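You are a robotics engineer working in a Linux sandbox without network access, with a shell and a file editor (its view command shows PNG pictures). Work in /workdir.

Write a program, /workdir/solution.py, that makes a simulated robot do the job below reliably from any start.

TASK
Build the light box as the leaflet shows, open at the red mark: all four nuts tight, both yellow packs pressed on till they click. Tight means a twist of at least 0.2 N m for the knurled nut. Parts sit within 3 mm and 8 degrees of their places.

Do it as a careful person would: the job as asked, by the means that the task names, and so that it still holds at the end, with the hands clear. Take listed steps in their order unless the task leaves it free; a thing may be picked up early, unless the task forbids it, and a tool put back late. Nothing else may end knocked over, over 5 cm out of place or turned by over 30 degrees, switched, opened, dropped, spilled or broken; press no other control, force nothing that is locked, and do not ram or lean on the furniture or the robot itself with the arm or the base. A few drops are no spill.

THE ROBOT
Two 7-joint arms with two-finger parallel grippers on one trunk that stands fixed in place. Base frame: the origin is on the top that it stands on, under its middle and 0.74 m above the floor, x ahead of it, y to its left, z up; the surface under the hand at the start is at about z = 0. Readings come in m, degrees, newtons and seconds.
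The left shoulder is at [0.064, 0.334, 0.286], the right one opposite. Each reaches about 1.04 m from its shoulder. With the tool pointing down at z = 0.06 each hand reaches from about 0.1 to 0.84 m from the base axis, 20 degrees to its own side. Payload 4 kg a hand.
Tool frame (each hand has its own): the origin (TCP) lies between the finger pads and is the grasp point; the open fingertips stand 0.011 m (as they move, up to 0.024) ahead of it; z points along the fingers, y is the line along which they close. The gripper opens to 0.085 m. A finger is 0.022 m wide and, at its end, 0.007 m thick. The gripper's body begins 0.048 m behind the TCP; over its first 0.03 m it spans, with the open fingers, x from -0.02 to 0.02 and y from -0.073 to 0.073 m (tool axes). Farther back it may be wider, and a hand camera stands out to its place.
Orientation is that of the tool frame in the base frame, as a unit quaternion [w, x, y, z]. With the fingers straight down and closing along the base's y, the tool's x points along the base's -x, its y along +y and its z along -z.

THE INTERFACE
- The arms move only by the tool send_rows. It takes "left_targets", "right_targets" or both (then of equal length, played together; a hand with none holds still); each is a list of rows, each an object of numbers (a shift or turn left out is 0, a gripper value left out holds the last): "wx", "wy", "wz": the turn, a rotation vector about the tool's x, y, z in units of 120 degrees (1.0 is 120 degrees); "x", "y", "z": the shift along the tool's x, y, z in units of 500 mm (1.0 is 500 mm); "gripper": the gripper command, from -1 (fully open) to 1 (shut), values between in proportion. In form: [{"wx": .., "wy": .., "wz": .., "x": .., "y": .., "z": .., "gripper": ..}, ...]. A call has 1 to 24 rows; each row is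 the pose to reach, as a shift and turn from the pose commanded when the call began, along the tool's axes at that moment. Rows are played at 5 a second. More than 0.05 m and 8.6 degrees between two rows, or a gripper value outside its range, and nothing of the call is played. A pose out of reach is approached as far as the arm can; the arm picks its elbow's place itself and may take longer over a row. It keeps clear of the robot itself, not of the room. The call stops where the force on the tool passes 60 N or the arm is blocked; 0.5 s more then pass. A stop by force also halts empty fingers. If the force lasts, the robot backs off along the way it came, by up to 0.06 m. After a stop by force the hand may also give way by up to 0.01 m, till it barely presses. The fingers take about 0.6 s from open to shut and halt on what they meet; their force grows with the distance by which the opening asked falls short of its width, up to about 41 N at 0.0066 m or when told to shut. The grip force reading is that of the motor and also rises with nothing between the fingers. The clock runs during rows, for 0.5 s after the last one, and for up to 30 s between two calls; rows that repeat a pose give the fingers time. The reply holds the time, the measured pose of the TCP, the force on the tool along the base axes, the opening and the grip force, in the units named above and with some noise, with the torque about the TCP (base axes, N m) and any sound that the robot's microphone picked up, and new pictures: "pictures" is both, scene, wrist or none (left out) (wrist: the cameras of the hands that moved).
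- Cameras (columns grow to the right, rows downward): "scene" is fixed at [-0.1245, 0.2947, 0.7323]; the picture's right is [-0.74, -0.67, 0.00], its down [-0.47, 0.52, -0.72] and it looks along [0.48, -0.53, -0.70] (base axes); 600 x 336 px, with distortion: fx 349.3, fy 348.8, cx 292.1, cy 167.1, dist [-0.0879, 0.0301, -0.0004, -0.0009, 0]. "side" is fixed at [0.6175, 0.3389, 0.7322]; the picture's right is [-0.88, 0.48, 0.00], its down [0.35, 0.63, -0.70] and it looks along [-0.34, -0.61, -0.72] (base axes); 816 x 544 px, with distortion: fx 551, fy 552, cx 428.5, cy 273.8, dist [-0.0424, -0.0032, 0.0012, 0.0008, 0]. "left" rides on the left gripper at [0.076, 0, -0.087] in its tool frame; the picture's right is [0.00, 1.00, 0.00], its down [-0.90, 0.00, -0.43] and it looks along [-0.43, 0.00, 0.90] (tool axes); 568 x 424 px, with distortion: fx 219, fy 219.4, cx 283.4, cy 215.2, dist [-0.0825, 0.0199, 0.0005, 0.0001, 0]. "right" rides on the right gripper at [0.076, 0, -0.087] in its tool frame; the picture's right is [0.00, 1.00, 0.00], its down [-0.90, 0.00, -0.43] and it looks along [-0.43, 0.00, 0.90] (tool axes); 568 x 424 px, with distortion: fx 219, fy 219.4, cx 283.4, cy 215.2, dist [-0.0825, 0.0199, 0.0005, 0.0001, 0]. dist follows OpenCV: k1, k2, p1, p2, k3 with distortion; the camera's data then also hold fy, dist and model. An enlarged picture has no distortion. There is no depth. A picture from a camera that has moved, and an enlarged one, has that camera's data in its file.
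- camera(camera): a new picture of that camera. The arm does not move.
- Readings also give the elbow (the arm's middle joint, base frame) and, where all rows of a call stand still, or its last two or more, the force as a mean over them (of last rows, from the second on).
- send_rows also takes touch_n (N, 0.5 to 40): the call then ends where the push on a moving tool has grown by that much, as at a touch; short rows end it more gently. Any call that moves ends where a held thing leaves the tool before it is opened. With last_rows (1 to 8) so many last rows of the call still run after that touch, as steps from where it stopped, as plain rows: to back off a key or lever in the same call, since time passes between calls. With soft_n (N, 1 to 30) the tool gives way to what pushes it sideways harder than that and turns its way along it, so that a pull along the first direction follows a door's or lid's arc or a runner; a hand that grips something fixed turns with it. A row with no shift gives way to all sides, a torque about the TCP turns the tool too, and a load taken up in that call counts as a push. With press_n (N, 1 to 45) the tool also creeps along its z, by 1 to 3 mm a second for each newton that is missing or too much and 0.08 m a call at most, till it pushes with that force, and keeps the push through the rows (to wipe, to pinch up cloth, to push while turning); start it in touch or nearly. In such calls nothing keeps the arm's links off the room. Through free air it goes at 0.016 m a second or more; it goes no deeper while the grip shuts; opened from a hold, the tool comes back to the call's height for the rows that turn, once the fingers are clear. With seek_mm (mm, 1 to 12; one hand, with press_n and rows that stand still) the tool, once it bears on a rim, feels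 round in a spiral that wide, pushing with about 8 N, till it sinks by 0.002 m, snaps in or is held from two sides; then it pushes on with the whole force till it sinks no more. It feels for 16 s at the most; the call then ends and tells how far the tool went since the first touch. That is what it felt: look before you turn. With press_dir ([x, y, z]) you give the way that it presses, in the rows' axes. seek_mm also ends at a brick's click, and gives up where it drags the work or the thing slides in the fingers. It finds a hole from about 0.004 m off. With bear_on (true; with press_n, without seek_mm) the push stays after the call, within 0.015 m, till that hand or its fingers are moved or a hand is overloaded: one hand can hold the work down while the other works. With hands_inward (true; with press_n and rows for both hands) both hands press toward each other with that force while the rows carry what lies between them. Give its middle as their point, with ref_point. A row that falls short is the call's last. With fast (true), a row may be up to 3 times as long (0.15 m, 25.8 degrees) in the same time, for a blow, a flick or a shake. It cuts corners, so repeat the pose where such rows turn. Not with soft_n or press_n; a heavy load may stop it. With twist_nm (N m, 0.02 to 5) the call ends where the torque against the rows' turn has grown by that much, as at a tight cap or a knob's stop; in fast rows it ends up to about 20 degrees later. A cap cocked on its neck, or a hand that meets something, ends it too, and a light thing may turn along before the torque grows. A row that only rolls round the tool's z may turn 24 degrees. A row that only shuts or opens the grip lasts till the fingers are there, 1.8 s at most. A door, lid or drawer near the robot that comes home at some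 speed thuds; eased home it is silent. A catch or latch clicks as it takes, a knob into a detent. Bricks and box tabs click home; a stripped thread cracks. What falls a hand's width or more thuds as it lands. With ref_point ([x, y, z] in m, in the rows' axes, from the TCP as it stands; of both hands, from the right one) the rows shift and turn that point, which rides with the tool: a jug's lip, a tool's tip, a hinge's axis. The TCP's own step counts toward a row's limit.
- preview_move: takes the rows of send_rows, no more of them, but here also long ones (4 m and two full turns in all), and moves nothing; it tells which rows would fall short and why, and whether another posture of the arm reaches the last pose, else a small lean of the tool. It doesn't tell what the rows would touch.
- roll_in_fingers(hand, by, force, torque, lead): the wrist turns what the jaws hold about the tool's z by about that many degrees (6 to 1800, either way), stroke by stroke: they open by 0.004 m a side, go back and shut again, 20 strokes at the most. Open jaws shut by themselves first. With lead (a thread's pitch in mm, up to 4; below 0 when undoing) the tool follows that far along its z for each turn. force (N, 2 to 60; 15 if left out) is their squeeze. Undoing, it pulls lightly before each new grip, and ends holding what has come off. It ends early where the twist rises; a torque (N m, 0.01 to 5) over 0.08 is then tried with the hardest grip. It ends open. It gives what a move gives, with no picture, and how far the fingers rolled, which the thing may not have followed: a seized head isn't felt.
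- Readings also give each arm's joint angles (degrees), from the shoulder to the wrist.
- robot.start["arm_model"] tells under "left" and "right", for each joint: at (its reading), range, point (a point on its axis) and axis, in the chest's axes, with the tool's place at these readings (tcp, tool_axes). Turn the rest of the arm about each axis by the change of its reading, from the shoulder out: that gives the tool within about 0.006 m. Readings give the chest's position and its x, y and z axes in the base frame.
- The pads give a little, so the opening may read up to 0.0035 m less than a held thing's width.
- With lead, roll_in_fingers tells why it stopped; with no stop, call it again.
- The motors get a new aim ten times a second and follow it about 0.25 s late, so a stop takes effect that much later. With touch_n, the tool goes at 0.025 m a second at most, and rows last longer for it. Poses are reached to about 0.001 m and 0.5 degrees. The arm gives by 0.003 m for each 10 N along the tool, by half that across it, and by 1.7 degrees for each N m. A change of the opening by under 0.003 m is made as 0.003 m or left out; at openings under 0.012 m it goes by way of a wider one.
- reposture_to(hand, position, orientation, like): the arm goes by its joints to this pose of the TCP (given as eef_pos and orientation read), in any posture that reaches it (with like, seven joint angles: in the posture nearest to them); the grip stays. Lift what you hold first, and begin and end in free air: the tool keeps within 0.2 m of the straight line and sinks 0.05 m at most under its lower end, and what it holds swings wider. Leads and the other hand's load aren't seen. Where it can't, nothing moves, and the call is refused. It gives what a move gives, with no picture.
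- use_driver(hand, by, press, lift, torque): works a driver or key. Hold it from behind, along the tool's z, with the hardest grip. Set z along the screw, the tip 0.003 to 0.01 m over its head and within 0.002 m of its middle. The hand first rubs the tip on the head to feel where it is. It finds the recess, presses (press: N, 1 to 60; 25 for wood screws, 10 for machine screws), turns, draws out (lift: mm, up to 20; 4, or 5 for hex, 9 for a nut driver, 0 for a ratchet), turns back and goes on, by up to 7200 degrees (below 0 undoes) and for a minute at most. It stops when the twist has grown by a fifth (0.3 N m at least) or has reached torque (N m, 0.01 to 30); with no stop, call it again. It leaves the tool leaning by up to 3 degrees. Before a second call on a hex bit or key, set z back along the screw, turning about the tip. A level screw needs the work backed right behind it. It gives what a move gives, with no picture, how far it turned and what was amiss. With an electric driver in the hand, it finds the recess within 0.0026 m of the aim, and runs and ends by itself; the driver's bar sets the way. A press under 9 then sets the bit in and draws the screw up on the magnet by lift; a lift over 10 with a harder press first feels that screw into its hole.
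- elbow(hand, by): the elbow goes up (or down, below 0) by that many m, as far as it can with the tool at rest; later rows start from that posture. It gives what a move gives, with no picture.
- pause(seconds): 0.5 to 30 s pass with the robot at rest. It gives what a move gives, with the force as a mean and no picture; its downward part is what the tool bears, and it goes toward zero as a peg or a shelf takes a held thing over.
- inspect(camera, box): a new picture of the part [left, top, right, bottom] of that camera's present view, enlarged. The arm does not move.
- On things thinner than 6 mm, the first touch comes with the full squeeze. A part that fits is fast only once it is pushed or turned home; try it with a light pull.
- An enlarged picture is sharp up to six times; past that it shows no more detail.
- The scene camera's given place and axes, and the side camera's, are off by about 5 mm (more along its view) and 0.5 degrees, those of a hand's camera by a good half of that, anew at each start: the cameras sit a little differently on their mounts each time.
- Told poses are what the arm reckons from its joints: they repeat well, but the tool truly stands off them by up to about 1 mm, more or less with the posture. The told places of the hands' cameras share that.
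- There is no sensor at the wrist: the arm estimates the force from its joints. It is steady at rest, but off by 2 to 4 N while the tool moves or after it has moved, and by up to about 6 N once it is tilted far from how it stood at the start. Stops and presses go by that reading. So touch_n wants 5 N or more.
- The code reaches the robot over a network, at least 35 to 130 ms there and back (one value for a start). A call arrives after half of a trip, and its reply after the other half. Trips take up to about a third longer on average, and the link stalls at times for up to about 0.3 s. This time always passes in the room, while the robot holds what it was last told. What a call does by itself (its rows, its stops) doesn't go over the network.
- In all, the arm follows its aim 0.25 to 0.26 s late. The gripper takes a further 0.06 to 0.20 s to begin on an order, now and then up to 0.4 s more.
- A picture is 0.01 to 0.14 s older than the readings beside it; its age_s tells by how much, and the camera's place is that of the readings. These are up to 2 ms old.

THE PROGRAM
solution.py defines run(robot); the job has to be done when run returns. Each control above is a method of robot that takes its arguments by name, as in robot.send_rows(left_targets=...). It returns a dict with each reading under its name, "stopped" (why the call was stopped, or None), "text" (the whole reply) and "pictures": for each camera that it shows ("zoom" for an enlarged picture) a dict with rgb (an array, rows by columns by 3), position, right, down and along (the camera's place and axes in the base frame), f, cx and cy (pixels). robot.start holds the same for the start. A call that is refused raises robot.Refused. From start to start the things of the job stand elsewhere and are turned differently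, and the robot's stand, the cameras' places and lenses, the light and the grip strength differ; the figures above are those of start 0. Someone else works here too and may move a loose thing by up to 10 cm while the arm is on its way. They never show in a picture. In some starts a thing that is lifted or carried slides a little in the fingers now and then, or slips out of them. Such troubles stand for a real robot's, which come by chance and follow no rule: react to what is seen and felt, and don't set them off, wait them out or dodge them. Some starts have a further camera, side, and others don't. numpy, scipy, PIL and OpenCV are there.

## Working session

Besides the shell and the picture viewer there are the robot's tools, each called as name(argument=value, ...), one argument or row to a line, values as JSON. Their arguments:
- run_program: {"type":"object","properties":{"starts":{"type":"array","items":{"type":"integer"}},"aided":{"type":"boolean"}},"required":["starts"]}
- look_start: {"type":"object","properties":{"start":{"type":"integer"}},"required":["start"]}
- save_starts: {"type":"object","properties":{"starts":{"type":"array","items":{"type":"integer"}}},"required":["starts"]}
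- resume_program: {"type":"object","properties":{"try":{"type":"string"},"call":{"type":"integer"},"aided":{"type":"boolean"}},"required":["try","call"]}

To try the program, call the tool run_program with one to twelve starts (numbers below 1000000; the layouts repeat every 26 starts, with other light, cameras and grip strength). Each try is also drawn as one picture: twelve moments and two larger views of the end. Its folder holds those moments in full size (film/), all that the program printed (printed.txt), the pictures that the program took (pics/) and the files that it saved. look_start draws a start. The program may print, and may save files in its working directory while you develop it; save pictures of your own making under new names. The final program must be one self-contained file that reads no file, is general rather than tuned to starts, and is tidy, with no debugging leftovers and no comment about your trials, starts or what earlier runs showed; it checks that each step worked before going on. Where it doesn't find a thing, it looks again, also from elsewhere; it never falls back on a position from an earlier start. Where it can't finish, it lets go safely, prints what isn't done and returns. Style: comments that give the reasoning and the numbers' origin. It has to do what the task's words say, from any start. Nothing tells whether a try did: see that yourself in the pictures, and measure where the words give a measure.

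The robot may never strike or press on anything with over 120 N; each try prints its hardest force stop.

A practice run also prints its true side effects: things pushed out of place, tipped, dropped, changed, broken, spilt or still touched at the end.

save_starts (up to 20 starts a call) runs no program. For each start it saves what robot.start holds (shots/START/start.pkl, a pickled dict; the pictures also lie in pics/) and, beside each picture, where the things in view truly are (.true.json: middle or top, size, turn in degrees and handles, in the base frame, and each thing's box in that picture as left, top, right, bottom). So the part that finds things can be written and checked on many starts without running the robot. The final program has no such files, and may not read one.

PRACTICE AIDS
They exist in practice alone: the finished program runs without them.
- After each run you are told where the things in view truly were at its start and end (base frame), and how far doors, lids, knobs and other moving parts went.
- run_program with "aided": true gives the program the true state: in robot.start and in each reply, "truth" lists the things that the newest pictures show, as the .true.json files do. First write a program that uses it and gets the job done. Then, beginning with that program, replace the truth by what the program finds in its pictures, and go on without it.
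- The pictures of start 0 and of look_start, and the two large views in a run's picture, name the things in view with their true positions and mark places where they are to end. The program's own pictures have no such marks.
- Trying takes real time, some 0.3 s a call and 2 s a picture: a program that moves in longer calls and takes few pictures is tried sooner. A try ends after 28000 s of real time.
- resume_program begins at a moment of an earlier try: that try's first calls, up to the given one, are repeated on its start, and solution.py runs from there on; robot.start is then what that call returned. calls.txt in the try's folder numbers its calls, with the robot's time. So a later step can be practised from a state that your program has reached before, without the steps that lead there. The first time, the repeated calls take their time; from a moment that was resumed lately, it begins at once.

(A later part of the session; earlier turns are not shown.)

```bash
cd /workdir && cat src/80_build.py; cat dev/log.py dev/inj.py dev/x16.py
```

```text
# ---------------------------------------------------------------- building

class Step:
    """One part of the leaflet.  entry is the height at which it meets its guide; it
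    counts as in place if it stops less than slack above its place (in the base's frame)."""

    def __init__(self, kind, place, entry, slack):
        self.kind, self.place, self.entry, self.slack = kind, place, entry, slack * MM


# The red mark is on the base's -y side.  A nut meets its thread 6.6 mm above its place,
# a pack its contacts 2.4 mm above; each slack is well under what a part on a rim would show.
LEAFLET = ([Step(PUCK, flat(0, 0, RECESS_FLOOR, 0), PLATE, 3)]
           + [Step(POST, flat(x, y, PLATE, 0), ROD_TOP, 32) for x, y in RODS]
           + [Step(BACKDROP, flat(0, 0.065, PLATE, 0), POST_TOP, 30)]
           + [Step(DIFFUSER, flat(x, 0, PLATE, 90), POST_TOP, 30) for x in (0.09, -0.09)]
           + [Step(RAIL, flat(x, 0, POST_TOP, 90), ROD_TOP, 9) for x in (0.09, -0.09)]
           + [Step(BAR, flat(0, y, RAIL_TOP, 0), ROD_TOP, 9) for y in (0.065, -0.065)]
           + [Step(NUT, flat(x, y, BAR_TOP, 0), ROD_TOP, 9) for x, y in RODS]
           + [Step(PACK, flat(0, y, BAR_TOP, 0), BAR_TOP + 4 * MM, 5.5) for y in (0.065, -0.065)])
THREAD = 6.6 * MM
MARK = np.c_[rectangle(12 * MM, 2 * MM, 0, -0.074), [PLATE] * 4]


class Builder(Worker):
    """Works through the leaflet."""

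    def __init__(self, robot):
        super().__init__(robot)
        self.todo, self.surveys, self.clicked, self.furniture = list(LEAFLET), 0, False, None

    def overlook(self):
        """Pictures of the whole work place, each time from somewhat other places."""
        room, aside = self.room, circle(0.05, n=5)[2 * self.surveys % 5] * (self.surveys > 0)
        self.surveys += 1
        views = []
        if self.wood is None:
            self.travel(hand_pose([0.42, -0.17, 0.35], 0))
            views.append(self.look())
            self.wood = wood_tint(views[0])
            room.wall = Clutter(views, self.wood, []).wall
        right, middle, left = room.wall + 0.15, room.wall + 0.42, min(room.wall + 0.66, 0.08)
        for place in ((0.45, right), (0.45, middle), (0.42, left), (0.22, left), (0.22, middle), (0.22, right)):
            # Close to the shoulder the elbow swings back, where it may meet the wall.
            poses = [hand_pose([*(place + aside + [ahead, 0]), 0.35], 0) for ahead in np.arange(5) * 0.025]
            self.travel(max(poses, key=lambda T: min(room.clearance([T], self.arm.opening, self.load())[0], 0.015)))
            views.append(self.look())
        return views

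    def find_base(self, views):
        """The plate looks the same from both ends; the red mark tells them apart
        at first, and later the way that it stood before."""
        room = self.room
        guesses = [t.pose for t in sightings(views, self.wood, BASE, 0, [], 3)] + ([] if room.base is None else [room.base])
        if room.base is not None:
            guesses = [T @ rot("z", 180 * (T[:3, 0] @ room.base[:3, 0] < 0)) for T in guesses]
        found = max((fit(views, room.box(), T, on_table(6 * MM, 3)) for T in guesses), key=lambda f: f.quality, default=Fit(None))
        if found.quality < 0.5:
            raise Trouble("the base isn't in sight")
        if room.base is None:
            ends = [found.pose, found.pose @ rot("z", 180)]
            red = [colour_at(views, self.wood, "mark", apply(T, MARK)) for T in ends]
            if max(red) < 3 * min(red) + 0.02:
                raise Trouble("the red mark can't be made out")
            found.pose = ends[np.argmax(red)]
        room.base = found.pose

    def survey(self):
        """Find the base, the parts that are still to go in, and what else stands around."""
        room = self.room
        self.arm.reposture(PARKED, "left")
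        views = self.overlook()
        self.find_base(views)
        if not self.calibrated:
            self.calibrate()
            for view in views:
                view.mount = self.mount
            # Tall things first, since they hide the low ones.
            for kind in (POST, BACKDROP, DIFFUSER, RAIL, BAR, PUCK, PACK, NUT):
                room.loose += detect(views, self.wood, kind, self.missing(kind), [Thing(BASE, room.base)] + room.loose)
        else:
            room.loose = [t for t in room.loose if self.unmoved(t, views)]
        room.clutter = Clutter(views, self.wood, room.bodies())
        room.wall, self.furniture = room.clutter.wall, self.furniture or room.clutter
        if self.missing(self.todo[0].kind):
            self.recover(self.todo[0], views)
            room.clutter = Clutter(views, self.wood, room.bodies())

    def unmoved(self, thing, views):
        found = rated(views, self.wood, thing, standing(thing.kind, 2 * MM, 1), self.room.bodies(thing))
        return found.quality > 0.68 and np.linalg.norm(found.middle - thing.middle) < 4 * MM

    def missing(self, kind):
        return sum(step.kind is kind for step in self.todo) - sum(t.kind in kind.stances for t in self.room.loose)

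    def recover(self, step, views):
        """Look for parts that were dropped or moved: on the table, the base and the holders, and at their place in the box."""
        room, kind = self.room, step.kind
        guesses = hunt(views, self.wood, kind, (0, 0.012, max(0.022, step.place[2, 3])), room.bodies(), self.missing(kind) + 3)
        # What has stood there from the start, like the leaflet with its drawings, is less likely to be the part.
        for guess in guesses:
            guess.quality -= 0.2 * (self.furniture.distance(guess.middle) < 0)
        guesses = best_first(guesses)[:5]
        sure = [t for t in guesses if t.quality > 0.7]
        for guess in sure + [Thing(kind, room.base @ step.place)] + [t for t in guesses[len(sure):] if t.quality > 0.3]:
            if self.missing(kind):
                thing = self.examine(guess)
                if thing.quality > SEEN and all(np.linalg.norm(thing.middle - t.middle) > 0.015 for t in room.loose):
                    room.loose.append(thing)

    def fetch(self, step):
        """Take up the handiest part for this step; returns its place, turned to suit the hand.
        One that has fallen over or onto the base goes first, since it may be in the way of the others."""
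        room, kind = self.room, step.kind
        things, goals = [t for t in room.loose if t.kind in kind.stances], [room.base @ step.place]
        things = list(filter(None, [self.stand_up(t) for t in things if t.kind is not kind])) or [t for t in things if t.kind is kind]
        if not things:
            raise Trouble(f"no {kind.name} is in sight that the hand can get at")
        cost, plan, thing = min((room.plan(t, goals, kind) + (t,) for t in things),
                                key=lambda option: option[0] - 20 * overlap(option[2], Thing(BASE, room.base)))
        if cost > 12 and kind not in PANELS and self.relay(thing, room.free_spots(kind, thing.middle), kind, cost - 4):
            cost, plan = room.plan(thing, goals, kind)
        if plan is None:
            raise Trouble(f"the hand can't get at the {kind.name}")
        grip, thing.pose, target = plan
        self.take(thing, grip)
        return inv(room.base) @ target

    def guide(self, kind, place):
        """What leads the part to its place: the recess, the bar, or the rod or post at the camera's end.
        Returns its shape, its pose on the base, points that the camera must see, and its play."""
        if kind is PUCK:
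            return RECESS, frame(), RECESS.points[::6, 0], on_table(3 * MM)
        if kind is PACK:
            return BAR.shape, shifted(place, -UP * BAR.height), PACK.corners[::2] * 1.2 + UP * BAR.height, on_table(3 * MM, 1)
        end = apply(place, self.grasp[:3, 0] * [kind.length / 2, 0, 0])
        x, y = min(RODS, key=lambda rod: np.linalg.norm(rod - end[:2]))
        if kind in PANELS:
            return POST.shape, frame((x, y, PLATE)), POST.corners[1::2], on_table(2 * MM, 3)
        tip = Solid(rectangle(8 * MM, 8 * MM), max(place[2, 3], POST_TOP), ROD_TOP)
        return rods_shape([(0, 0)]), frame((x, y, 0)), tip.corners, on_table(2 * MM)

    def hover(self, place, points):
        """Hold the part over its place, no farther back or aside than it takes to see these points past it."""
        room = self.room
        hand = raised(room.base @ place @ self.grasp, self.load())

        def merit(T):
            free = reachable(T) and room.clearance([T], self.arm.opening, self.load())[0] > 5 * MM
            return free, self.foresee(T).shows(points).sum()

        steps = [(0, 0), (12, 0), (25, 0), (40, 0)] + [(back, side) for back in (0, 25) for side in (25, -25, 45, -45)]
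        self.travel(max((shifted(hand, upright(hand)[:3, :2] @ [-back, side] * MM) for back, side in steps), key=merit))

    def sight(self, kind, place, again):
        """Measure both the held part and its guide; returns the hand's pose for the seated part.
        One camera sees both from one spot, so most of its error drops out."""
        room = self.room
        shape, at, points, play = self.guide(kind, place)
        self.hover(place, apply(room.base @ at, points))
        self.gauge()
        slide = np.abs(untwist(self.taken @ inv(self.grasp))) > np.repeat([2 * MM, 0.7 * DEG], 3)
        if kind in PANELS and (again or slide.any()):
            self.show()
            self.hover(place, apply(room.base @ at, points))
        found = fit([self.look()], room.box(), room.base, on_table(6 * MM, 2))
        if found.quality < 0.4:
            raise Trouble("the base isn't where it was")
        room.base = found.pose
        guess = room.base @ at
        others = [(s, T) for s, T in room.bodies() if s is not BASE.shape and (s is not shape or apart(T, guess) > 5 * MM)]
        found = fit([self.look(apply(guess, points), 10)], shape, guess, play, others)
        return shifted(room.base @ place, (found.pose - guess)[:3, 3] * (found.quality > 0.5)) @ self.grasp

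    def lower(self, step, seat):
        """Down toward the seat, by touch; whether the part got there.  If not, the hand is back above the guide."""
        arm = self.arm
        entry = shifted(seat, UP * (step.entry - step.place[2, 3]))
        if arm.pose[2, 3] > entry[2, 3] + 0.012:
            arm.move(shifted(entry, UP * (arm.aim[2, 3] - entry[2, 3])), 0.015)
            if arm.move(shifted(entry, UP * 0.02), 0.02, touch_n=12):
                raise Trouble(f"the {step.kind.name} met something above its place")
        caught = arm.move(shifted(entry, UP * 0.004), 0.008, touch_n=8) or arm.move(shifted(entry, -UP * 0.005), MM, touch_n=5)
        # Once it is in its guide, friction may stop it on the way, so try a little harder.
        for force in () if caught else (8, 12, 16):
            if arm.pose[2, 3] > seat[2, 3] + step.slack:
                arm.move(shifted(seat, -UP * 0.002), 0.003, touch_n=force)
        # A panel that stops short has slid in the jaws, or has pivoted and stands askew in its grooves.
        short = arm.pose[2, 3] - seat[2, 3]
        if short < step.slack and (short < 6 * MM or step.kind not in PANELS or self.spot(step)):
            return True
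        arm.move(shifted(arm.aim, UP * (entry[2, 3] + 0.008 - arm.aim[2, 3])), 0.005)
        return False

    def insert(self, step, place):
        """Guides leave about a millimetre of play.  If the part lands on a rim, measure
        again, since it may have slid in the jaws, and then feel round that far."""
        ring = circle(2.6 * MM, n=6)[[0, 3, 1, 4, 2, 5]]
        for attempt, (x, y) in enumerate([(0, 0), (0, 0), *ring]):
            if self.lower(step, shifted(self.sight(step.kind, place, attempt > 0), (x, y, 0))):
                return
        raise Trouble(f"the {step.kind.name} doesn't go into its place")

    def spot(self, step):
        """The part of this step if the hand camera, from above its place, sees it there; else None."""
        room, kind = self.room, step.kind
        T = shifted(room.base @ step.place, UP * THREAD * (kind is NUT))
        view = self.look(apply(T, kind.corners), 14, MM / 3, at_held=True)
        found = fit([view], kind.shape, T, on_table(2 * MM, 0 if kind.round else 1) + [(Z, 3 * MM)], room.bodies())
        colour = colour_at([view], self.wood, kind.name, apply(found.pose, kind.skin), room.bodies())
        self.seen = found.quality, colour
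        # The empty recess has the puck's outline, and the bare bar has edges like a pack's.
        least_edges, least_colour = {PUCK: (0.5, 0.1), PACK: (0.4, 0.22), RAIL: (0.75, 0),
                                     BAR: (0.75, 0.1), BACKDROP: (0.75, 0)}.get(kind, (0.6, 0))
        return Thing(kind, found.pose) if found.quality > least_edges and colour >= least_colour else None

    def in_place(self, step, thing):
        """Whether a part that was found after a mishap has stayed in its place or slid into it."""
        kind, off = step.kind, inv(self.room.base @ step.place) @ thing.pose
        miss = apply(off, UP * kind.height / 2) - UP * kind.height / 2
        miss[2] -= np.clip(miss[2], 0, THREAD * (kind is NUT))
        straight = off[2, 2] > np.cos(4 * DEG) and (kind.round or abs(wrap(yaw_of(off), kind.symmetry)) < 4)
        return thing.kind is kind and straight and np.linalg.norm(miss) < 2.5 * MM and (self.clicked or kind is not PACK)

    def press_home(self):
        """Push the held pack on until it clicks, with 50 N at most."""
        arm = self.arm
        arm.heard = ""
        # The arm gives 3 mm for each 10 N, so each row adds under 7 N.
        for _ in range(12):
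            if "snap" in arm.heard or arm.force > 46 or arm.play([shifted(arm.aim, -UP * 0.002)]):
                break
        arm.play([shifted(arm.aim, UP * arm.force * 0.3 * MM)])
        # A pack that stands a light pull is home even if its click went unheard.
        self.clicked = "snap" in arm.heard or arm.move(shifted(arm.pose, UP * 0.008), MM, touch_n=6)
        if not self.clicked:
            raise Trouble("the pack didn't click")

    def tighten(self, nut):
        """Run a nut down its thread (1 mm pitch, six turns) with an upright hand centred on it.  The wrist's
        torque reading is coarse, so ask for well over 0.2 N m and take a stop only when it repeats."""
        arm, p = self.arm, nut.pose[:3, 3]
        nut.pose, grip = flat(*p, azimuth(p)), Grip(NUT)
        grip.coming = shifted(grip.coming, UP * 0.002)
        self.reach_for(nut, grip)
        stops = 0
        for _ in range(9):
            stopped = arm.call("roll_in_fingers", hand="right", by=720, lead=1.0, torque=0.38, force=25)
            stops = stops + 1 if stopped and "torque" in stopped else 0
            if stops == 2 or stopped and not stops:
                break
        self.rise()
        if stops < 2:
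            raise Trouble("the nut didn't get tight")

    def build(self, step):
        room, kind = self.room, step.kind
        part = next((t for t in room.loose if self.in_place(step, t)), None)
        if part:
            room.loose.remove(part)
        else:
            self.insert(step, self.fetch(step))
            if kind is PACK:
                self.press_home()
            self.release()
            part = self.spot(step)
            if part is None:
                raise Trouble(f"the {kind.name} isn't seen in its place")
        if kind is NUT:
            self.tighten(part)
        room.built.append(Thing(kind, step.place))
        self.clicked = False

    def put_back(self):
        """Empty the hand: where the part came from, or else on open table."""
        if self.arm.holding:
            kind = self.held.kind
            try:
                self.set_down(self.held.pose, kind)
            except Dropped:
                raise
            except Trouble:
                for T in self.room.free_spots(kind, self.held.middle, 1)[:1]:
                    self.set_down(T, kind)

    def work(self):
        failures, unsure = 0, not self.surveys
        while self.todo and failures < 8:
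            # The hand's shape is drawn a little large, so as a last resort it may seem to graze things.
            self.room.least_gap = 2 * MM if failures < 3 else -3 * MM
            try:
                if unsure:
                    self.put_back()
                    self.survey()
                self.build(self.todo[0])
            except Trouble as trouble:
                print(f"{self.todo[0].kind.name}: {trouble}")
                failures, unsure = failures + 1, True
            else:
                self.todo.pop(0)
                failures, unsure = 0, False


def run(robot):
    builder = Builder(robot)
    builder.work()

# ---- development harness
import pickle,time,os,base64,zlib,sys,traceback
HARD={}; NFIT=[0]; NCALL=[0]; TRUTH=[None]; W=[None]; CLOCK=[0]
def say(*a): open('log.txt','a').write(' '.join(str(np.round(x,4)) if isinstance(x,(float,np.ndarray)) else str(x) for x in a)+'\n')
def mm(v): return '('+' '.join('%.1f'%x for x in np.r_[v[:3]*1e3,np.degrees(v[3:])])+')'
def short(T): return '[%.1f %.1f %.1f %.1f°]'%(*(T[:3,3]*1e3),yaw_of(T))
_print=print
def print(*a): say('PRINT',*a); open('ev.txt','a').write(f'{NCALL[0]} '+' '.join(map(str,a))+'\n')
def overlay_pic(tag,view,shape,pose,others,q):
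    n=NFIT[0]; NFIT[0]+=1
    im=np.ascontiguousarray(np.clip(view.rgb[...,::-1],0,255).astype(np.uint8))
    uv,_,_=outline_in(view,shape,pose,np.eye(6)[:1],others)
    for u,v in uv: cv2.circle(im,(int(u*8),int(v*8)),7,(255,0,255),-1,cv2.LINE_AA,3)
    os.makedirs('fits',exist_ok=True); cv2.putText(im,f'{n} {tag} {q:.2f}',(4,18),0,.6,(0,255,255),2); cv2.imwrite(f'fits/{n:03d}.jpg',im,[1,80])
    return n,len(uv)
_fit=fit
def fit(views,shape,T,freedom,others=()):
    f=_fit(views,shape,T,freedom,others); fr=sys._getframe(1); who=fr.f_code.co_name
    if who=='rated': who=fr.f_back.f_code.co_name
    if who not in('detect','<genexpr>','<listcomp>','hunt','unmoved'):
        n,c=overlay_pic(who,views[0],shape,f.pose,others,f.quality)
        say('  FIT',n,who,'pic',getattr(views[0],'number',None),'q %.2f n %d'%(f.quality,c),mm(untwist(inv(T)@f.pose)))
    return f
class Spy:
    def __init__(s,robot): s.r=robot; s.start=robot.start; s.Refused=robot.Refused
    def __getattr__(s,c):
        def call(**k):
            NCALL[0]+=1
            try: t=getattr(s.r,c)(**k)
            except s.Refused as e: say(NCALL[0],c,'REFUSED',e); raise
            CLOCK[0]=t.get('clock',CLOCK[0])
            if c in('camera','inspect','preview_move'):
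                TRUTH[0]=t.get('truth')
                for p in t['pictures'].values(): p['number']=NCALL[0]
                return t
            rows=k.get('right_targets',[])
            o=' '.join(f'{a}={round(b,4) if isinstance(b,float) else b}' for a,b in k.items() if a not in('right_targets','like','position','orientation','hand'))
            if rows and 'gripper' in rows[0]: o+='grip %.2f'%rows[0]['gripper']
            known=('eef_pos','orientation','contact_force','wrist_torque','grip_width','grip_force','joint angles','elbow')
            extra=' | '.join(l for l in t['text'].split('\n') if not l.startswith(tuple(h+'_'+q for h in('left','right') for q in known)+('chest','clock','stopped','right joints allow','head pan','left_mean','right_mean','hardest','stops so','left joints allow')) and l!=t['stopped'])
            for l in t['text'].split('\n'):
                if l.startswith(('hardest','stops so')) and HARD.get(l[:5])!=l: HARD[l[:5]]=l; extra+=' !! '+l
            say(NCALL[0],c[:4],len(rows),o,'t',t['clock'],'p',' '.join('%.1f'%(x*1e3) for x in t['right_eef_pos']),'F',t['right_contact_force'],'w %.1f'%(t['right_grip_width']*1e3),t['right_grip_force'],(t['stopped'] or '')[:90],extra,*([t['right_wrist_torque'],t['right_joint angles'][6]] if c[:4]=='roll' else []))
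            return t
        return call
_vi=View.__init__
def _init(s,picture,*a,**k): _vi(s,picture,*a,**k); s.number=picture.get('number')
View.__init__=_init
def kname(k): return k.name+('' if k is k.stances[0] else '/%d'%k.stances.index(k))
KINDS={kname(s):s for k in list(globals().values()) if isinstance(k,Kind) for s in k.stances}
class Pk(pickle.Pickler):
    def persistent_id(s,o):
        if isinstance(o,Kind): return ('kind',kname(o))
        if isinstance(o,Step): return ('step',LEAFLET.index(o))
        if isinstance(o,Spy): return ('spy',0)
    def reducer_override(s,o):
        if isinstance(o,type) and o.__name__ in globals() and globals()[o.__name__] is o: return (eval,(f'__import__("builtins").G[{o.__name__!r}]',))
        return NotImplemented
import builtins,io; builtins.G=globals()
def save(w,name):
    rgb=w.wide.rgb; w.wide.rgb=None; st=w.arm.state; w.arm.state={}; cls={id(c):(c,c.gaps) for c in (w.room.clutter,w.furniture) if c}
    for c,g in cls.values(): c.gaps=np.int8(np.clip(g/.002,-100,100))
    b=io.BytesIO(); Pk(b).dump((NCALL[0],w.__dict__)); w.wide.rgb=rgb; w.arm.state=st
    for c,g in cls.values(): c.gaps=g
    os.makedirs('ck',exist_ok=True); open(f'ck/{NCALL[0]}.pkl','wb').write(zlib.compress(b.getvalue())); say('CHECKPOINT',NCALL[0],name)
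def make(robot):
    spy=Spy(robot)
    if 'RESUME' not in globals(): return Builder(spy)
    class Up(pickle.Unpickler):
        def persistent_load(s,p): return KINDS[p[1]] if p[0]=='kind' else LEAFLET[p[1]] if p[0]=='step' else spy
    NCALL[0],d=Up(io.BytesIO(zlib.decompress(base64.b64decode(RESUME)))).load()
    r=robot.pause(seconds=.5); r2=robot.camera(camera='right'); NCALL[0]+=2
    spy.start={**robot.start,**r,'pictures':r2['pictures']}
    w=Builder(spy); w.__dict__.update(d); w.arm.state=dict(spy.start)
    for c in {w.room.clutter,w.furniture}-{None}: c.gaps=c.gaps*.002
    return w
def after(cls,name,fn,before=None):
    old=getattr(cls,name)
    def new(s,*a,**k):
        if before: before(s,*a)
        r=old(s,*a,**k)
        if fn: fn(s,r,*a)
        return r
    setattr(cls,name,new)
after(Builder,'build',None,lambda w,step,*a:save(w,'STEP %d %s'%(LEAFLET.index(step),step.kind.name)))
after(Builder,'survey',lambda w,r:say('SURVEY base',short(w.room.base),'wall %.3f'%w.room.wall,'mount',mm(untwist(w.mount)),*[kname(t.kind)+short(t.pose) for t in w.room.loose]))
after(Worker,'take',None,lambda w,t,g:say('TAKE',kname(t.kind),short(t.pose),'lean %.0f'%lean_of(g.shut),'at',mm(g.shut[:3,3]),'turn %.0f %.0f'%(yaw_of(g.shut),yaw_of(g.coming))))
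def near_truth(p):
    c=[(np.linalg.norm(t['centre']-p),i,t) for i,t in enumerate(TRUTH[0] or []) if t['name']!='light box base']
    if c and min(c)[0]<.04: t=min(c)[2]; return 'TRUE-EST',mm(t['centre']-p),'tilt',t['tilt']
    return ()
after(Worker,'gauge',lambda w,r:say('  GAUGE',mm(untwist(w.taken@inv(w.grasp))),*near_truth(apply(w.arm.pose@inv(w.grasp),UP*w.held.kind.height/2))))
after(Builder,'spot',lambda w,r,step:say('SPOT',sys._getframe(2).f_code.co_name,step.kind.name,np.round(w.seen,2),*near_truth(apply(w.room.base@step.place,UP*step.kind.height/2))))
after(Builder,'lower',lambda w,r,step,seat:say('LOWER',step.kind.name,r,mm(w.arm.pose[:3,3]-seat[:3,3])))
def dump(views,name,extra): pickle.dump(([{k:v for k,v in x.__dict__.items() if k not in('rgb','blockers','_slopes')}|{'rgb':np.uint8(x.rgb),'hand':x.blockers[0][1]} for x in views],extra),open(name,'wb'))
def tell(t): return '%s q %.2f %s tilt %.0f'%(kname(t.kind),t.quality,mm(t.middle),np.degrees(np.arccos(min(t.pose[2,2],1))))
_hunt=hunt
def hunt(views,wood,kind,feet,others,count,guesses=()):
    r=_hunt(views,wood,kind,feet,others,count,guesses)
    if W[0] is None: return r
    if guesses:
        n=[overlay_pic('examine '+kname(r[0].kind),v,r[0].kind.shape,r[0].pose,others,r[0].quality)[0] for v in views]
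        say('EXAMINE',n,tell(guesses[0]),'->',tell(r[0]),*near_truth(r[0].middle)); open('ev.txt','a').write('   exam %d %s %s\n'%(n[0],tell(r[0]),' '.join(map(str,near_truth(r[0].middle)))))
        dump(views,f'exam{n[0]}.pkl',(W[0].arm.opening,wood,kname(guesses[0].kind),guesses[0].pose,[(kname(t.kind),t.pose) for t in W[0].room.loose]+[(kname(t.kind),W[0].room.base@t.pose) for t in W[0].room.built]+[('base',W[0].room.base)],TRUTH[0]))
    else: say('HUNT',*[tell(t)+';' for t in r[:5]])
    return r
after(Worker,'show',lambda w,r:say('  SHOWN',*near_truth(apply(w.arm.pose@inv(w.grasp),UP*w.held.kind.height/2))))
after(Worker,'relay',lambda w,r,t,spots,st,worth:say('RELAY',kname(t.kind),kname(st),worth,r))
after(Room,'plan',lambda room,r,t,*a:say('  PLAN',kname(t.kind),mm(t.middle),'cost %.1f'%r[0]))
def odd(w,views):
    if 'truth' not in w.arm.robot.start: return
    for t in w.arm.robot.r.camera(camera='scene')['truth']:
        if t['tilt']>6: say('ODD',t); open('ev.txt','a').write(f"   odd {t['name']} tilt {t['tilt']} {t['centre']}\n")
    NCALL[0]+=1
    dump(views,f'views{NCALL[0]}.pkl',w.arm.opening)
after(Builder,'overlook',odd)
def score(robot):
    if 'truth' not in robot.start: return ''
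    seen={}
    for cam in('scene','right'):
        for t in robot.camera(camera=cam)['truth']: seen[(t['name'],*t['centre'])]=t
    b=[t for t in seen.values() if t['name']=='light box base']
    if not b: return 'nobase'
    B=flat(*b[0]['centre'][:2],0,b[0]['yaw'])
    for t in seen.values(): say('END',t['name'],mm(apply(inv(B),t['centre'])),'yaw',round(wrap(t['yaw']-b[0]['yaw'])),'tilt',t['tilt'],t['foot_top_z'],{k:v for k,v in t.items() if k not in('name','centre','size','yaw','tilt','foot_top_z')} or '')
def run(robot):
    w=W[0]=make(robot)
    try: (main if 'main' in globals() else Builder.work)(w)
    except Exception: say(traceback.format_exc()); _print('CRASH',traceback.format_exc()[-300:])
    score(robot)
    _print('left',len(w.todo),'calls',NCALL[0],'t',CLOCK[0],'events',len(open('ev.txt').readlines()) if os.path.exists('ev.txt') else 0)


# ---- injected slips: POOL of kind names, COUNT of them per start; the jaws open a little at a random moment after the take
INJ=globals().get('INJ'); _fetch=Builder.fetch
BOX=globals().get('BOX',.1); SWING=globals().get('SWING',.18)
def fetch(w,step):
    global INJ
    place=_fetch(w,step); arm=w.arm; kind=step.kind
    rng=np.random.default_rng(int(abs(arm.pose[0,3])*1e6))
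    if INJ is None:
        ix=[i for i,s in enumerate(LEAFLET) if s.kind.name in POOL]
        INJ=[int(i) for i in rng.choice(ix,COUNT,replace=False)]; say('INJ',INJ)
    if LEAFLET.index(step) in INJ:
        INJ.remove(LEAFLET.index(step))
        T=raised(arm.aim,w.load()); phase='rise'; u=rng.random(); goal=raised(w.room.base@place@w.grasp,w.load())
        if u<BOX: phase='box'; w.travel(shifted(goal,(*rng.normal(0,.006,2),0))); T=arm.aim
        elif u<BOX+SWING:
            phase='swing'; w.rise(); S=links(posture(arm.aim)+(posture(goal)-posture(arm.aim))*rng.uniform(.1,.8))[1]
            with suppress(Refused):
                if min(w.room.clearance([S],arm.opening,w.load()))>.01: w.travel(S)
            T=arm.aim
        else: T=shifted(arm.aim,(T-arm.aim)[:3,3]*rng.random())
        s={NUT:25,PACK:20,PUCK:15,BAR:4,RAIL:4,POST:3}.get(kind,.8)
        S=T@rot('y',np.clip(rng.normal(0,s),-45,45))@rot('x',np.clip(rng.normal(0,s/2 if kind not in(BAR,RAIL) else 10),-25,25))
        arm.move(T,.015)
        if reachable(S) and min(w.room.clearance([S],arm.opening,w.load()))>.01: arm.reposture(S)
        p=(arm.pose@inv(w.grasp))[:3,3]; arm.grip(arm.holding+.008); arm.call('pause',arm.aim,seconds=1.5)
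        arm.grip(.04); w.rise(); save(w,'DROPPED')
        raise Dropped(f'INJECTED {phase} {mm(p)}')
    return place
Builder.fetch=fetch

POOL=('puck','post','rail','light bar','nut','pack'); COUNT=4
```

```bash
cd /workdir && ls runs | tail -15; cat dev/ev.sh dev/cl.sh; N=40 dev/ev.sh 034 21
```

```text
033_start7
033_start8
033_start9
034_start12
034_start13
034_start16
034_start17
034_start18
034_start19
034_start20
034_start21
034_start22
034_start23
034_start24
034_start25
#!/bin/bash
# ev.sh RUN starts... : events without odd lines and poor exams
r=$1; shift
for s in "$@"; do echo "== $s"; grep -v "^   odd" runs/${r}_start$s/ev.txt | awk '!($1=="exam" && $5<0.5 && $0 !~ /TRUE-EST \([-0-9. ]{11,14}\)/)' | sed -e 's/TRUE-EST/T/' -e 's/   exam/  x/' | cut -c1-100 | head -${N:-22}; done
#!/bin/bash
# cl.sh RUN FROM TO : log lines between two call numbers
awk -v a=$2 -v b=$3 '{ if ($1 ~ /^[0-9]+$/) n=$1; if (n>=a && n<=b) print }' /workdir/runs/$1/log.txt | sed -e 's/right joints allow[^|]*|//' -e 's/left_mean[^|]*| right_mean[^|]*|//' -e 's/stopped in row \([0-9]*\) (right hand): the force on the tool changed.*; the/TOUCH \1/' | cut -c1-${4:-170}
== 21
62 post: INJECTED rise (433.0 -345.1 183.0)
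  x 13 post/1 q 0.86 (465.7 -330.2 24.4) tilt 2 T (-0.7 0.2 -0.4) tilt 88
118 post: the part slipped out of the jaws
  x 25 post q 0.77 (475.3 -422.7 65.9) tilt 0 T (0.7 0.7 -0.9) tilt 0
  x 39 post q 0.84 (81.3 120.0 55.8) tilt 0 T (-0.3 -0.0 -0.8) tilt 180
249 post: the part slipped out of the jaws
  x 55 post q 0.92 (493.4 -91.6 69.4) tilt 0 T (-0.4 0.6 -0.4) tilt 0
392 rail: INJECTED rise (266.7 35.9 56.9)
  x 88 rail q 0.89 (263.5 43.6 15.8) tilt 1 T (-0.5 0.4 0.2) tilt 0
471 light bar: the part slipped out of the jaws
  x 107 light bar q 0.97 (176.7 76.9 5.5) tilt 1 T (-0.7 0.1 2.5) tilt 0
592 nut: INJECTED rise (286.0 -363.0 56.9)
  x 135 nut q 0.81 (284.1 -363.7 7.9) tilt 1 T (-0.1 0.7 0.1) tilt 0
664 nut: INJECTED rise (225.1 -393.4 132.9)
  x 149 nut q 0.70 (184.1 -547.8 9.7) tilt 1 T (-0.1 -0.2 -1.7) tilt 0
822 pack: the pack didn't click
826 pack: the part slipped out of the jaws
  x 183 pack/2 q 0.83 (310.9 -346.2 12.3) tilt 8 
  x 188 pack/2 q 0.80 (420.8 -484.2 9.1) tilt 0 
  x 193 pack q 0.90 (161.4 38.4 9.9) tilt 2 
925 pack: the pack didn't click
977 pack: the pack didn't click
1028 pack: the pack didn't click
1080 pack: the pack didn't click
1132 pack: the pack didn't click
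1184 pack: the pack didn't click
```

```bash
cd /workdir && dev/cl.sh 034_start21 770 930 150 | grep -v "^[0-9]* repo" | head -150
```

```text
770 send 11  t 2386.3 p 272.7 -484.2 225.2 F [0.7, -1.0, -1.4] w 22.1 37.1  
  FIT 172 gauge pic 772 q 0.48 n 64 (-1.0 -0.1 0.0 0.0 0.0 0.0)
  FIT 173 gauge pic 772 q 0.82 n 54 (-3.0 0.5 3.4 0.0 8.7 -0.0)
  GAUGE (-0.4 -0.1 0.5 -0.0 0.2 -0.0)
  FIT 174 sight pic 773 q 0.86 n 408 (-0.7 0.1 0.0 0.0 0.0 0.1)
  FIT 175 sight pic 774 q 0.87 n 114 (-0.8 -0.2 0.0 0.0 0.0 -0.3)
775 send 3  t 2390.4 p 498.0 -181.5 225.0 F [1.1, -1.4, -0.2] w 22.1 36.9  
776 send 2 touch_n=12 t 2392.2 p 497.4 -181.4 196.7 F [0.7, 0.4, 3.2] w 22.1 36.9  
777 send 3 touch_n=8 t 2393.6 p 497.4 -181.6 181.0 F [1.9, 0.4, 3.8] w 22.1 36.4  
778 send 10 touch_n=5 t 2396.6 p 498.0 -181.8 175.2 F [1.4, -0.1, 4.1] w 22.1 36.1 TOUCH 10 
LOWER pack True (0.2 -0.2 1.8)
779 send 1  t 2397.3 p 498.1 -181.7 175.2 F [0.9, -0.3, 7.2] w 22.1 36.4  
780 send 1  t 2398.1 p 498.4 -181.5 175.1 F [-0.2, -0.6, 10.9] w 22.1 36.5  
781 send 1  t 2398.8 p 498.5 -181.6 175.1 F [0.1, -0.3, 14.1] w 22.1 36.7  
782 send 1  t 2399.6 p 498.5 -181.6 175.1 F [-0.8, -0.8, 17.8] w 22.1 36.5  
783 send 1  t 2400.3 p 498.6 -181.6 175.0 F [-1.3, -2.2, 21.5] w 22.1 37.3  
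784 send 1  t 2401.1 p 498.6 -181.6 175.0 F [-3.1, -1.7, 25.1] w 22.1 36.4  
785 send 1  t 2401.9 p 498.6 -181.5 174.8 F [-3.7, -3.2, 28.9] w 22.1 36.9  
786 send 1  t 2402.6 p 498.3 -181.5 174.0 F [-4.4, -4.3, 29.4] w 22.1 37.2  heard: snap
787 send 1  t 2403.4 p 498.4 -181.5 174.0 F [-0.6, -3.1, 14.2] w 22.1 36.5  
788 send 1 grip 0.20 t 2404.8 p 498.3 -181.5 173.9 F [1.8, -0.6, 3.1] w 33.6 0.0  
789 send 3  t 2405.9 p 497.9 -181.6 198.6 F [0.9, -0.1, 2.2] w 33.9 0.0  
790 send 2  t 2406.9 p 497.7 -181.7 219.0 F [0.6, -1.3, -1.4] w 33.9 0.1  
  FIT 176 spot pic 791 q 0.95 n 64 (0.9 0.4 0.4 0.0 0.0 -0.3)
SPOT build pack [0.95 0.63] TRUE-EST (0.3 -0.1 -14.0) tilt 0
CHECKPOINT 791 STEP 17 pack
  PLAN pack (349.2 -339.0 10.0) cost 4.8
TAKE pack [349.2 -339.0 0.0 -66.2°] lean 18 at (4.9 0.0 32.2) turn 0 0
792 send 1 grip 0.20 t 2408.1 p 497.7 -181.8 218.9 F [0.6, -1.3, -1.4] w 33.6 0.2  
  FIT 177 measure pic 794 q 0.97 n 64 (-0.6 -0.7 0.0 0.0 0.0 -0.1)
795 send 1  t 2415.5 p 350.4 -343.0 221.0 F [0.3, -2.1, 1.6] w 33.6 0.0  
796 send 8 touch_n=12 t 2421.9 p 350.4 -343.2 75.9 F [1.2, -1.1, 1.6] w 33.6 0.0  
  FIT 178 measure pic 797 q 0.94 n 64 (-0.4 0.4 0.0 0.0 0.0 0.3)
798 send 3 touch_n=8 t 2423.5 p 350.4 -342.4 51.0 F [1.0, -1.0, 4.2] w 33.6 0.1  
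799 send 5 touch_n=8 t 2425.1 p 350.6 -342.5 32.2 F [0.6, -2.1, 2.7] w 33.6 0.2  
800 send 1 grip 1.00 t 2426.2 p 350.6 -342.5 32.3 F [0.5, -1.8, 3.1] w 22.1 36.8  
801 send 4  t 2427.6 p 350.5 -342.3 62.5 F [1.7, -1.3, 0.6] w 22.1 37.1  
802 send 12  t 2430.6 p 350.1 -342.5 227.6 F [1.9, -1.4, -0.6] w 22.1 36.7  
  FIT 179 gauge pic 804 q 0.59 n 54 (-0.8 0.4 -0.0 0.0 0.0 0.0)
  FIT 180 gauge pic 804 q 0.86 n 64 (-4.2 0.2 3.6 -0.0 4.6 0.0)
  GAUGE (-3.3 0.1 -1.3 -0.0 3.7 -0.1)
  FIT 181 sight pic 805 q 0.82 n 319 (1.1 0.5 0.0 0.0 0.0 -0.1)
  FIT 182 sight pic 806 q 0.80 n 114 (-0.1 0.5 0.0 0.0 0.0 -0.2)
807 send 2  t 2437.4 p 368.1 -181.9 227.2 F [-1.8, -3.4, 0.2] w 22.1 37.0  
808 send 2 touch_n=12 t 2439.0 p 367.7 -182.2 201.5 F [-1.2, -0.6, 3.4] w 22.1 36.8  
809 send 3 touch_n=8 t 2440.2 p 367.5 -182.3 185.7 F [-1.8, -0.9, 3.3] w 22.1 37.1  
810 send 10 touch_n=5 t 2443.1 p 367.7 -182.3 178.8 F [-1.3, -1.4, 4.1] w 22.1 36.7 TOUCH 10 
LOWER pack True (-0.1 -0.1 0.8)
811 send 1  t 2443.8 p 367.8 -182.4 178.8 F [-1.9, -2.0, 8.4] w 22.1 36.6  
812 send 1  t 2444.6 p 367.8 -182.4 178.8 F [-2.8, -2.7, 13.3] w 22.1 36.7  
813 send 1  t 2445.3 p 367.9 -182.4 178.7 F [-3.4, -3.5, 18.0] w 22.1 36.3  
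814 send 1  t 2446.1 p 367.9 -182.4 178.7 F [-4.3, -4.4, 22.8] w 22.1 36.6  
815 send 1  t 2446.8 p 367.9 -182.4 178.7 F [-4.6, -4.6, 25.1] w 22.1 37.0  
816 send 1  t 2447.6 p 367.9 -182.6 178.2 F [-5.8, -6.0, 28.6] w 22.1 37.4  
817 send 1  t 2448.4 p 368.0 -182.6 178.0 F [-6.7, -5.8, 34.8] w 22.1 36.8  
818 send 1  t 2449.1 p 368.0 -182.5 177.9 F [-7.6, -6.3, 38.4] w 22.1 37.1  
819 send 1  t 2449.9 p 368.0 -182.5 177.9 F [-8.8, -6.7, 43.6] w 22.1 36.5  
820 send 1  t 2450.7 p 368.0 -182.4 177.9 F [-9.2, -6.8, 46.1] w 22.1 36.4  
821 send 1  t 2451.4 p 368.1 -182.3 177.9 F [-2.5, -4.2, 15.6] w 22.1 36.7  
822 send 14 touch_n=6 t 2454.8 p 368.0 -181.7 186.9 F [-1.7, 0.1, -0.9] w 22.1 36.7  
PRINT pack: the pack didn't click
823 send 3  t 2455.9 p 368.0 -182.5 229.8 F [-0.2, -0.4, 0.3] w 22.1 36.8  
825 send 9 touch_n=12 t 2463.5 p 350.4 -342.3 187.6 F [0.8, -1.0, 2.5] w 0.0 29.7 stopped in row 3 (right hand): the held thing left the tool; the com
826 send 1 grip 0.25 t 2464.6 p 350.7 -342.5 187.7 F [0.5, -1.0, 2.9] w 31.9 0.1  
PRINT pack: the part slipped out of the jaws
828 send 3  t 2466.8 p 349.8 -342.0 221.3 F [0.7, -1.5, -0.1] w 31.9 0.0  
ODD {'name': 'grooved post', 'centre': [0.503, -0.271, 0.069], 'size': [0.024, 0.024, 0.11], 'yaw': -177.0, 'tilt': 180, 'foot_top_z': [0.014, 0.124]}
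HUNT pack q 0.95 (311.6 -345.7 11.4) tilt 6; pack/1 q 0.80 (427.0 305.6 39.9) tilt 12; pack q 0.63 (449.1 249.6 167.7) tilt 18; pack/1 q 0.33 (401.7 -
EXAMINE [183, 184, 185] pack q 0.95 (311.6 -345.7 11.4) tilt 6 -> pack/2 q 0.83 (310.9 -346.2 12.3) tilt 8
SURVEY base [433.7 -184.6 0.0 -87.2°] wall -0.594 mount (-1.8 3.8 -7.4 -0.3 0.1 0.1) pack/2[310.1 -344.8 1.4 27.0°]
CHECKPOINT 847 STEP 17 pack
  PLAN pack/2 (310.9 -346.2 12.3) cost 5.9
TAKE pack/2 [310.1 -344.8 1.4 -153.0°] lean 30 at (-0.0 6.5 33.2) turn 90 90
848 send 1 grip -0.36 t 2518.0 p 171.1 -452.6 224.9 F [2.0, -1.3, 2.2] w 58.0 0.1  
  FIT 186 measure pic 850 q 0.68 n 64 (-0.3 1.2 0.0 0.0 0.0 -4.0)
851 send 2  t 2523.3 p 316.0 -355.5 220.6 F [1.4, -0.8, 0.0] w 58.0 0.0  
852 send 8 touch_n=12 t 2529.7 p 315.7 -355.4 75.5 F [-0.4, -3.5, 2.5] w 58.0 0.1  
  FIT 187 measure pic 853 q 0.61 n 64 (-1.1 1.9 0.0 0.0 0.0 1.4)
854 send 3 touch_n=8 t 2531.4 p 317.6 -357.8 50.4 F [0.9, -0.3, 4.8] w 58.0 0.1  
855 send 5 touch_n=8 t 2532.9 p 317.3 -357.2 32.9 F [2.9, -2.4, 4.7] w 58.0 0.0  
856 send 1 grip 1.00 t 2534.4 p 317.3 -357.1 33.0 F [3.1, -2.5, 4.8] w 50.4 36.6  
857 send 4  t 2535.7 p 318.2 -357.0 63.3 F [3.8, -0.8, -1.4] w 50.4 36.9  
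858 send 12  t 2538.7 p 317.4 -357.3 229.2 F [3.8, -1.6, -2.0] w 50.4 36.7  
860 send 9 touch_n=12 t 2552.4 p 423.6 -471.0 53.1 F [-0.7, -1.2, 1.3] w 50.4 36.3  
861 send 14 touch_n=6 t 2555.3 p 424.1 -471.1 35.2 F [-1.7, 0.1, 1.7] w 50.4 36.6 TOUCH 12 
862 send 1 grip -0.46 t 2556.3 p 424.1 -471.1 35.1 F [-1.4, -0.2, 1.1] w 61.9 0.1  
863 send 4  t 2557.7 p 423.6 -471.1 65.2 F [-2.3, -0.2, -1.2] w 61.9 0.0  
864 send 11  t 2560.4 p 423.8 -470.7 221.1 F [-1.6, -0.4, -0.6] w 61.9 0.1  
RELAY pack pack 14 True
EXAMINE [188, 189, 190] pack q 0.83 (420.0 -480.0 10.0) tilt 0 -> pack/2 q 0.80 (420.8 -484.2 9.1) tilt 0
  PLAN pack/2 (420.8 -484.2 9.1) cost 4.2
TAKE pack/2 [420.8 -484.2 -1.9 -25.2°] lean 24 at (-0.0 5.3 33.1) turn 90 90
871 send 1 grip -0.36 t 2596.4 p 325.7 -493.4 224.8 F [-0.7, -0.4, 0.9] w 58.0 0.0  
  FIT 191 measure pic 873 q 0.68 n 64 (0.9 -1.1 0.0 0.0 0.0 -0.1)
874 send 1  t 2600.5 p 423.5 -480.4 221.0 F [-2.2, -0.7, 2.6] w 58.0 0.1  
875 send 8 touch_n=12 t 2607.0 p 423.2 -480.7 73.7 F [-1.8, -2.6, 3.0] w 58.0 0.2  
  FIT 192 measure pic 876 q 0.59 n 64 (-1.5 -0.4 0.0 0.0 0.0 -0.5)
877 send 3 touch_n=8 t 2608.7 p 422.3 -480.5 48.2 F [-0.1, -2.1, 4.4] w 58.0 0.0  
878 send 5 touch_n=8 t 2610.2 p 421.8 -480.7 31.1 F [-2.4, -0.1, 3.4] w 58.0 0.1  
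879 send 1 grip 1.00 t 2611.9 p 421.9 -480.7 31.3 F [-2.4, -0.6, 3.1] w 50.1 36.9  
880 send 4  t 2613.3 p 421.9 -480.2 61.2 F [0.1, -1.7, 0.3] w 50.1 36.8  
881 send 12  t 2616.2 p 421.4 -480.8 228.7 F [-1.0, -1.4, -1.6] w 50.1 36.6  
884 send 9 touch_n=12 t 2629.5 p 164.7 30.7 51.8 F [0.3, -2.5, 3.5] w 50.1 36.5  
885 send 14 touch_n=6 t 2633.1 p 165.1 31.1 28.2 F [1.5, -1.4, 2.4] w 50.1 37.0 TOUCH 14 
886 send 1 grip -0.46 t 2634.2 p 165.1 31.0 28.2 F [1.7, -1.6, 1.4] w 61.9 0.1  
887 send 3  t 2635.4 p 165.1 30.8 58.5 F [2.6, -2.6, -1.0] w 61.9 0.1  
888 send 11  t 2638.1 p 164.7 32.1 221.1 F [0.3, -3.0, 0.7] w 61.9 0.1  
RELAY pack pack 14 True
EXAMINE [193, 194, 195] pack q 0.80 (160.0 40.0 10.0) tilt 0 -> pack q 0.90 (161.4 38.4 9.9) tilt 2
  PLAN pack (161.4 38.4 9.9) cost 4.2
TAKE pack [161.7 38.5 -0.1 29.6°] lean 12 at (3.3 0.0 31.8) turn 0 0
895 send 1 grip 0.20 t 2654.2 p 147.7 -126.7 224.8 F [-1.5, 2.0, 1.7] w 33.9 0.1  
  FIT 196 measure pic 897 q 0.95 n 64 (-0.5 0.1 0.0 0.0 0.0 -0.0)
898 send 1  t 2661.2 p 163.5 39.4 220.9 F [-0.9, -2.7, 3.8] w 33.9 0.1  
899 send 8 touch_n=12 t 2667.5 p 163.2 39.8 75.4 F [-1.0, -1.1, 3.3] w 33.9 0.1  
  FIT 197 measure pic 900 q 0.73 n 64 (-1.1 0.6 0.0 -0.0 0.0 0.2)
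901 send 3 touch_n=8 t 2669.2 p 161.5 39.1 50.2 F [-0.9, 0.0, 1.6] w 33.9 0.1  
902 send 5 touch_n=8 t 2670.7 p 161.7 39.3 31.3 F [-2.3, -1.9, 3.3] w 33.9 0.1  
903 send 1 grip 1.00 t 2671.7 p 161.7 39.4 31.3 F [-2.2, -1.7, 3.8] w 22.1 36.5  
904 send 4  t 2673.0 p 162.6 39.2 61.9 F [-0.6, -1.0, -1.6] w 22.1 36.4  
905 send 12  t 2676.0 p 161.8 40.1 227.4 F [-0.5, -0.8, -0.1] w 22.1 36.4  
  FIT 198 gauge pic 907 q 0.56 n 55 (0.6 0.4 0.0 0.0 0.0 0.0)
  FIT 199 gauge pic 907 q 0.80 n 64 (-3.6 0.1 3.0 -0.0 8.7 -0.0)
  GAUGE (-1.9 0.1 -0.7 -0.0 5.1 -0.0)
  FIT 200 sight pic 908 q 0.79 n 355 (0.4 -0.2 0.0 0.0 0.0 -0.2)
  FIT 201 sight pic 909 q 0.88 n 110 (-0.3 0.7 0.0 0.0 0.0 0.0)
910 send 2  t 2683.1 p 368.3 -186.1 226.3 F [-0.8, -2.6, 0.9] w 22.1 36.8  
911 send 2 touch_n=12 t 2684.7 p 367.8 -186.5 200.0 F [1.1, -0.6, 4.5] w 22.1 36.9  
912 send 3 touch_n=8 t 2685.9 p 368.0 -186.1 184.3 F [1.3, -1.4, 2.1] w 22.1 36.7  
913 send 9 touch_n=5 t 2688.3 p 368.0 -186.2 177.9 F [-1.1, -1.1, 3.5] w 22.1 37.1 TOUCH 9  
LOWER pack True (0.1 0.1 1.5)
914 send 1  t 2689.0 p 368.1 -186.3 177.8 F [-1.8, -1.6, 7.9] w 22.1 37.1  
915 send 1  t 2689.8 p 368.2 -186.4 177.7 F [-2.9, -2.4, 12.7] w 22.1 36.5  
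916 send 1  t 2690.5 p 368.2 -186.4 177.6 F [-3.9, -3.1, 17.7] w 22.1 37.1  
917 send 1  t 2691.3 p 368.3 -186.5 177.4 F [-4.3, -3.8, 19.8] w 22.1 36.9  
918 send 1  t 2692.1 p 368.3 -186.6 176.9 F [-5.8, -4.7, 24.1] w 22.1 37.1  
919 send 1  t 2692.8 p 368.4 -186.6 176.8 F [-6.9, -5.3, 29.5] w 22.1 37.1  
920 send 1  t 2693.6 p 368.4 -186.5 176.8 F [-7.0, -5.6, 33.6] w 22.1 37.2  
921 send 1  t 2694.3 p 368.4 -186.5 176.8 F [-8.2, -6.2, 38.8] w 22.1 36.7  
922 send 1  t 2695.1 p 368.4 -186.5 176.8 F [-8.0, -6.0, 43.7] w 22.1 36.9  
923 send 1  t 2695.8 p 368.4 -186.4 176.7 F [-9.0, -6.6, 48.0] w 22.1 37.0  
924 send 1  t 2696.6 p 368.6 -186.4 176.7 F [-3.0, -3.2, 16.7] w 22.1 36.8  
925 send 13 touch_n=6 t 2699.7 p 368.6 -186.8 185.0 F [-2.2, -0.8, -0.8] w 22.1 36.8  
PRINT pack: the pack didn't click
926 send 3  t 2700.9 p 368.9 -186.4 227.9 F [0.1, -1.3, -0.5] w 22.1 36.8  
928 send 9 touch_n=12 t 2713.9 p 161.3 39.1 54.9 F [0.1, 0.6, 2.7] w 22.1 37.0  
929 send 15 touch_n=6 t 2717.5 p 161.4 39.4 31.5 F [1.0, -1.4, 4.5] w 22.1 36.9 TOUCH 15 
930 send 1 grip 0.20 t 2718.4 p 161.3 39.5 31.4 F [0.8, -1.1, 4.0] w 33.9 0.1  
```

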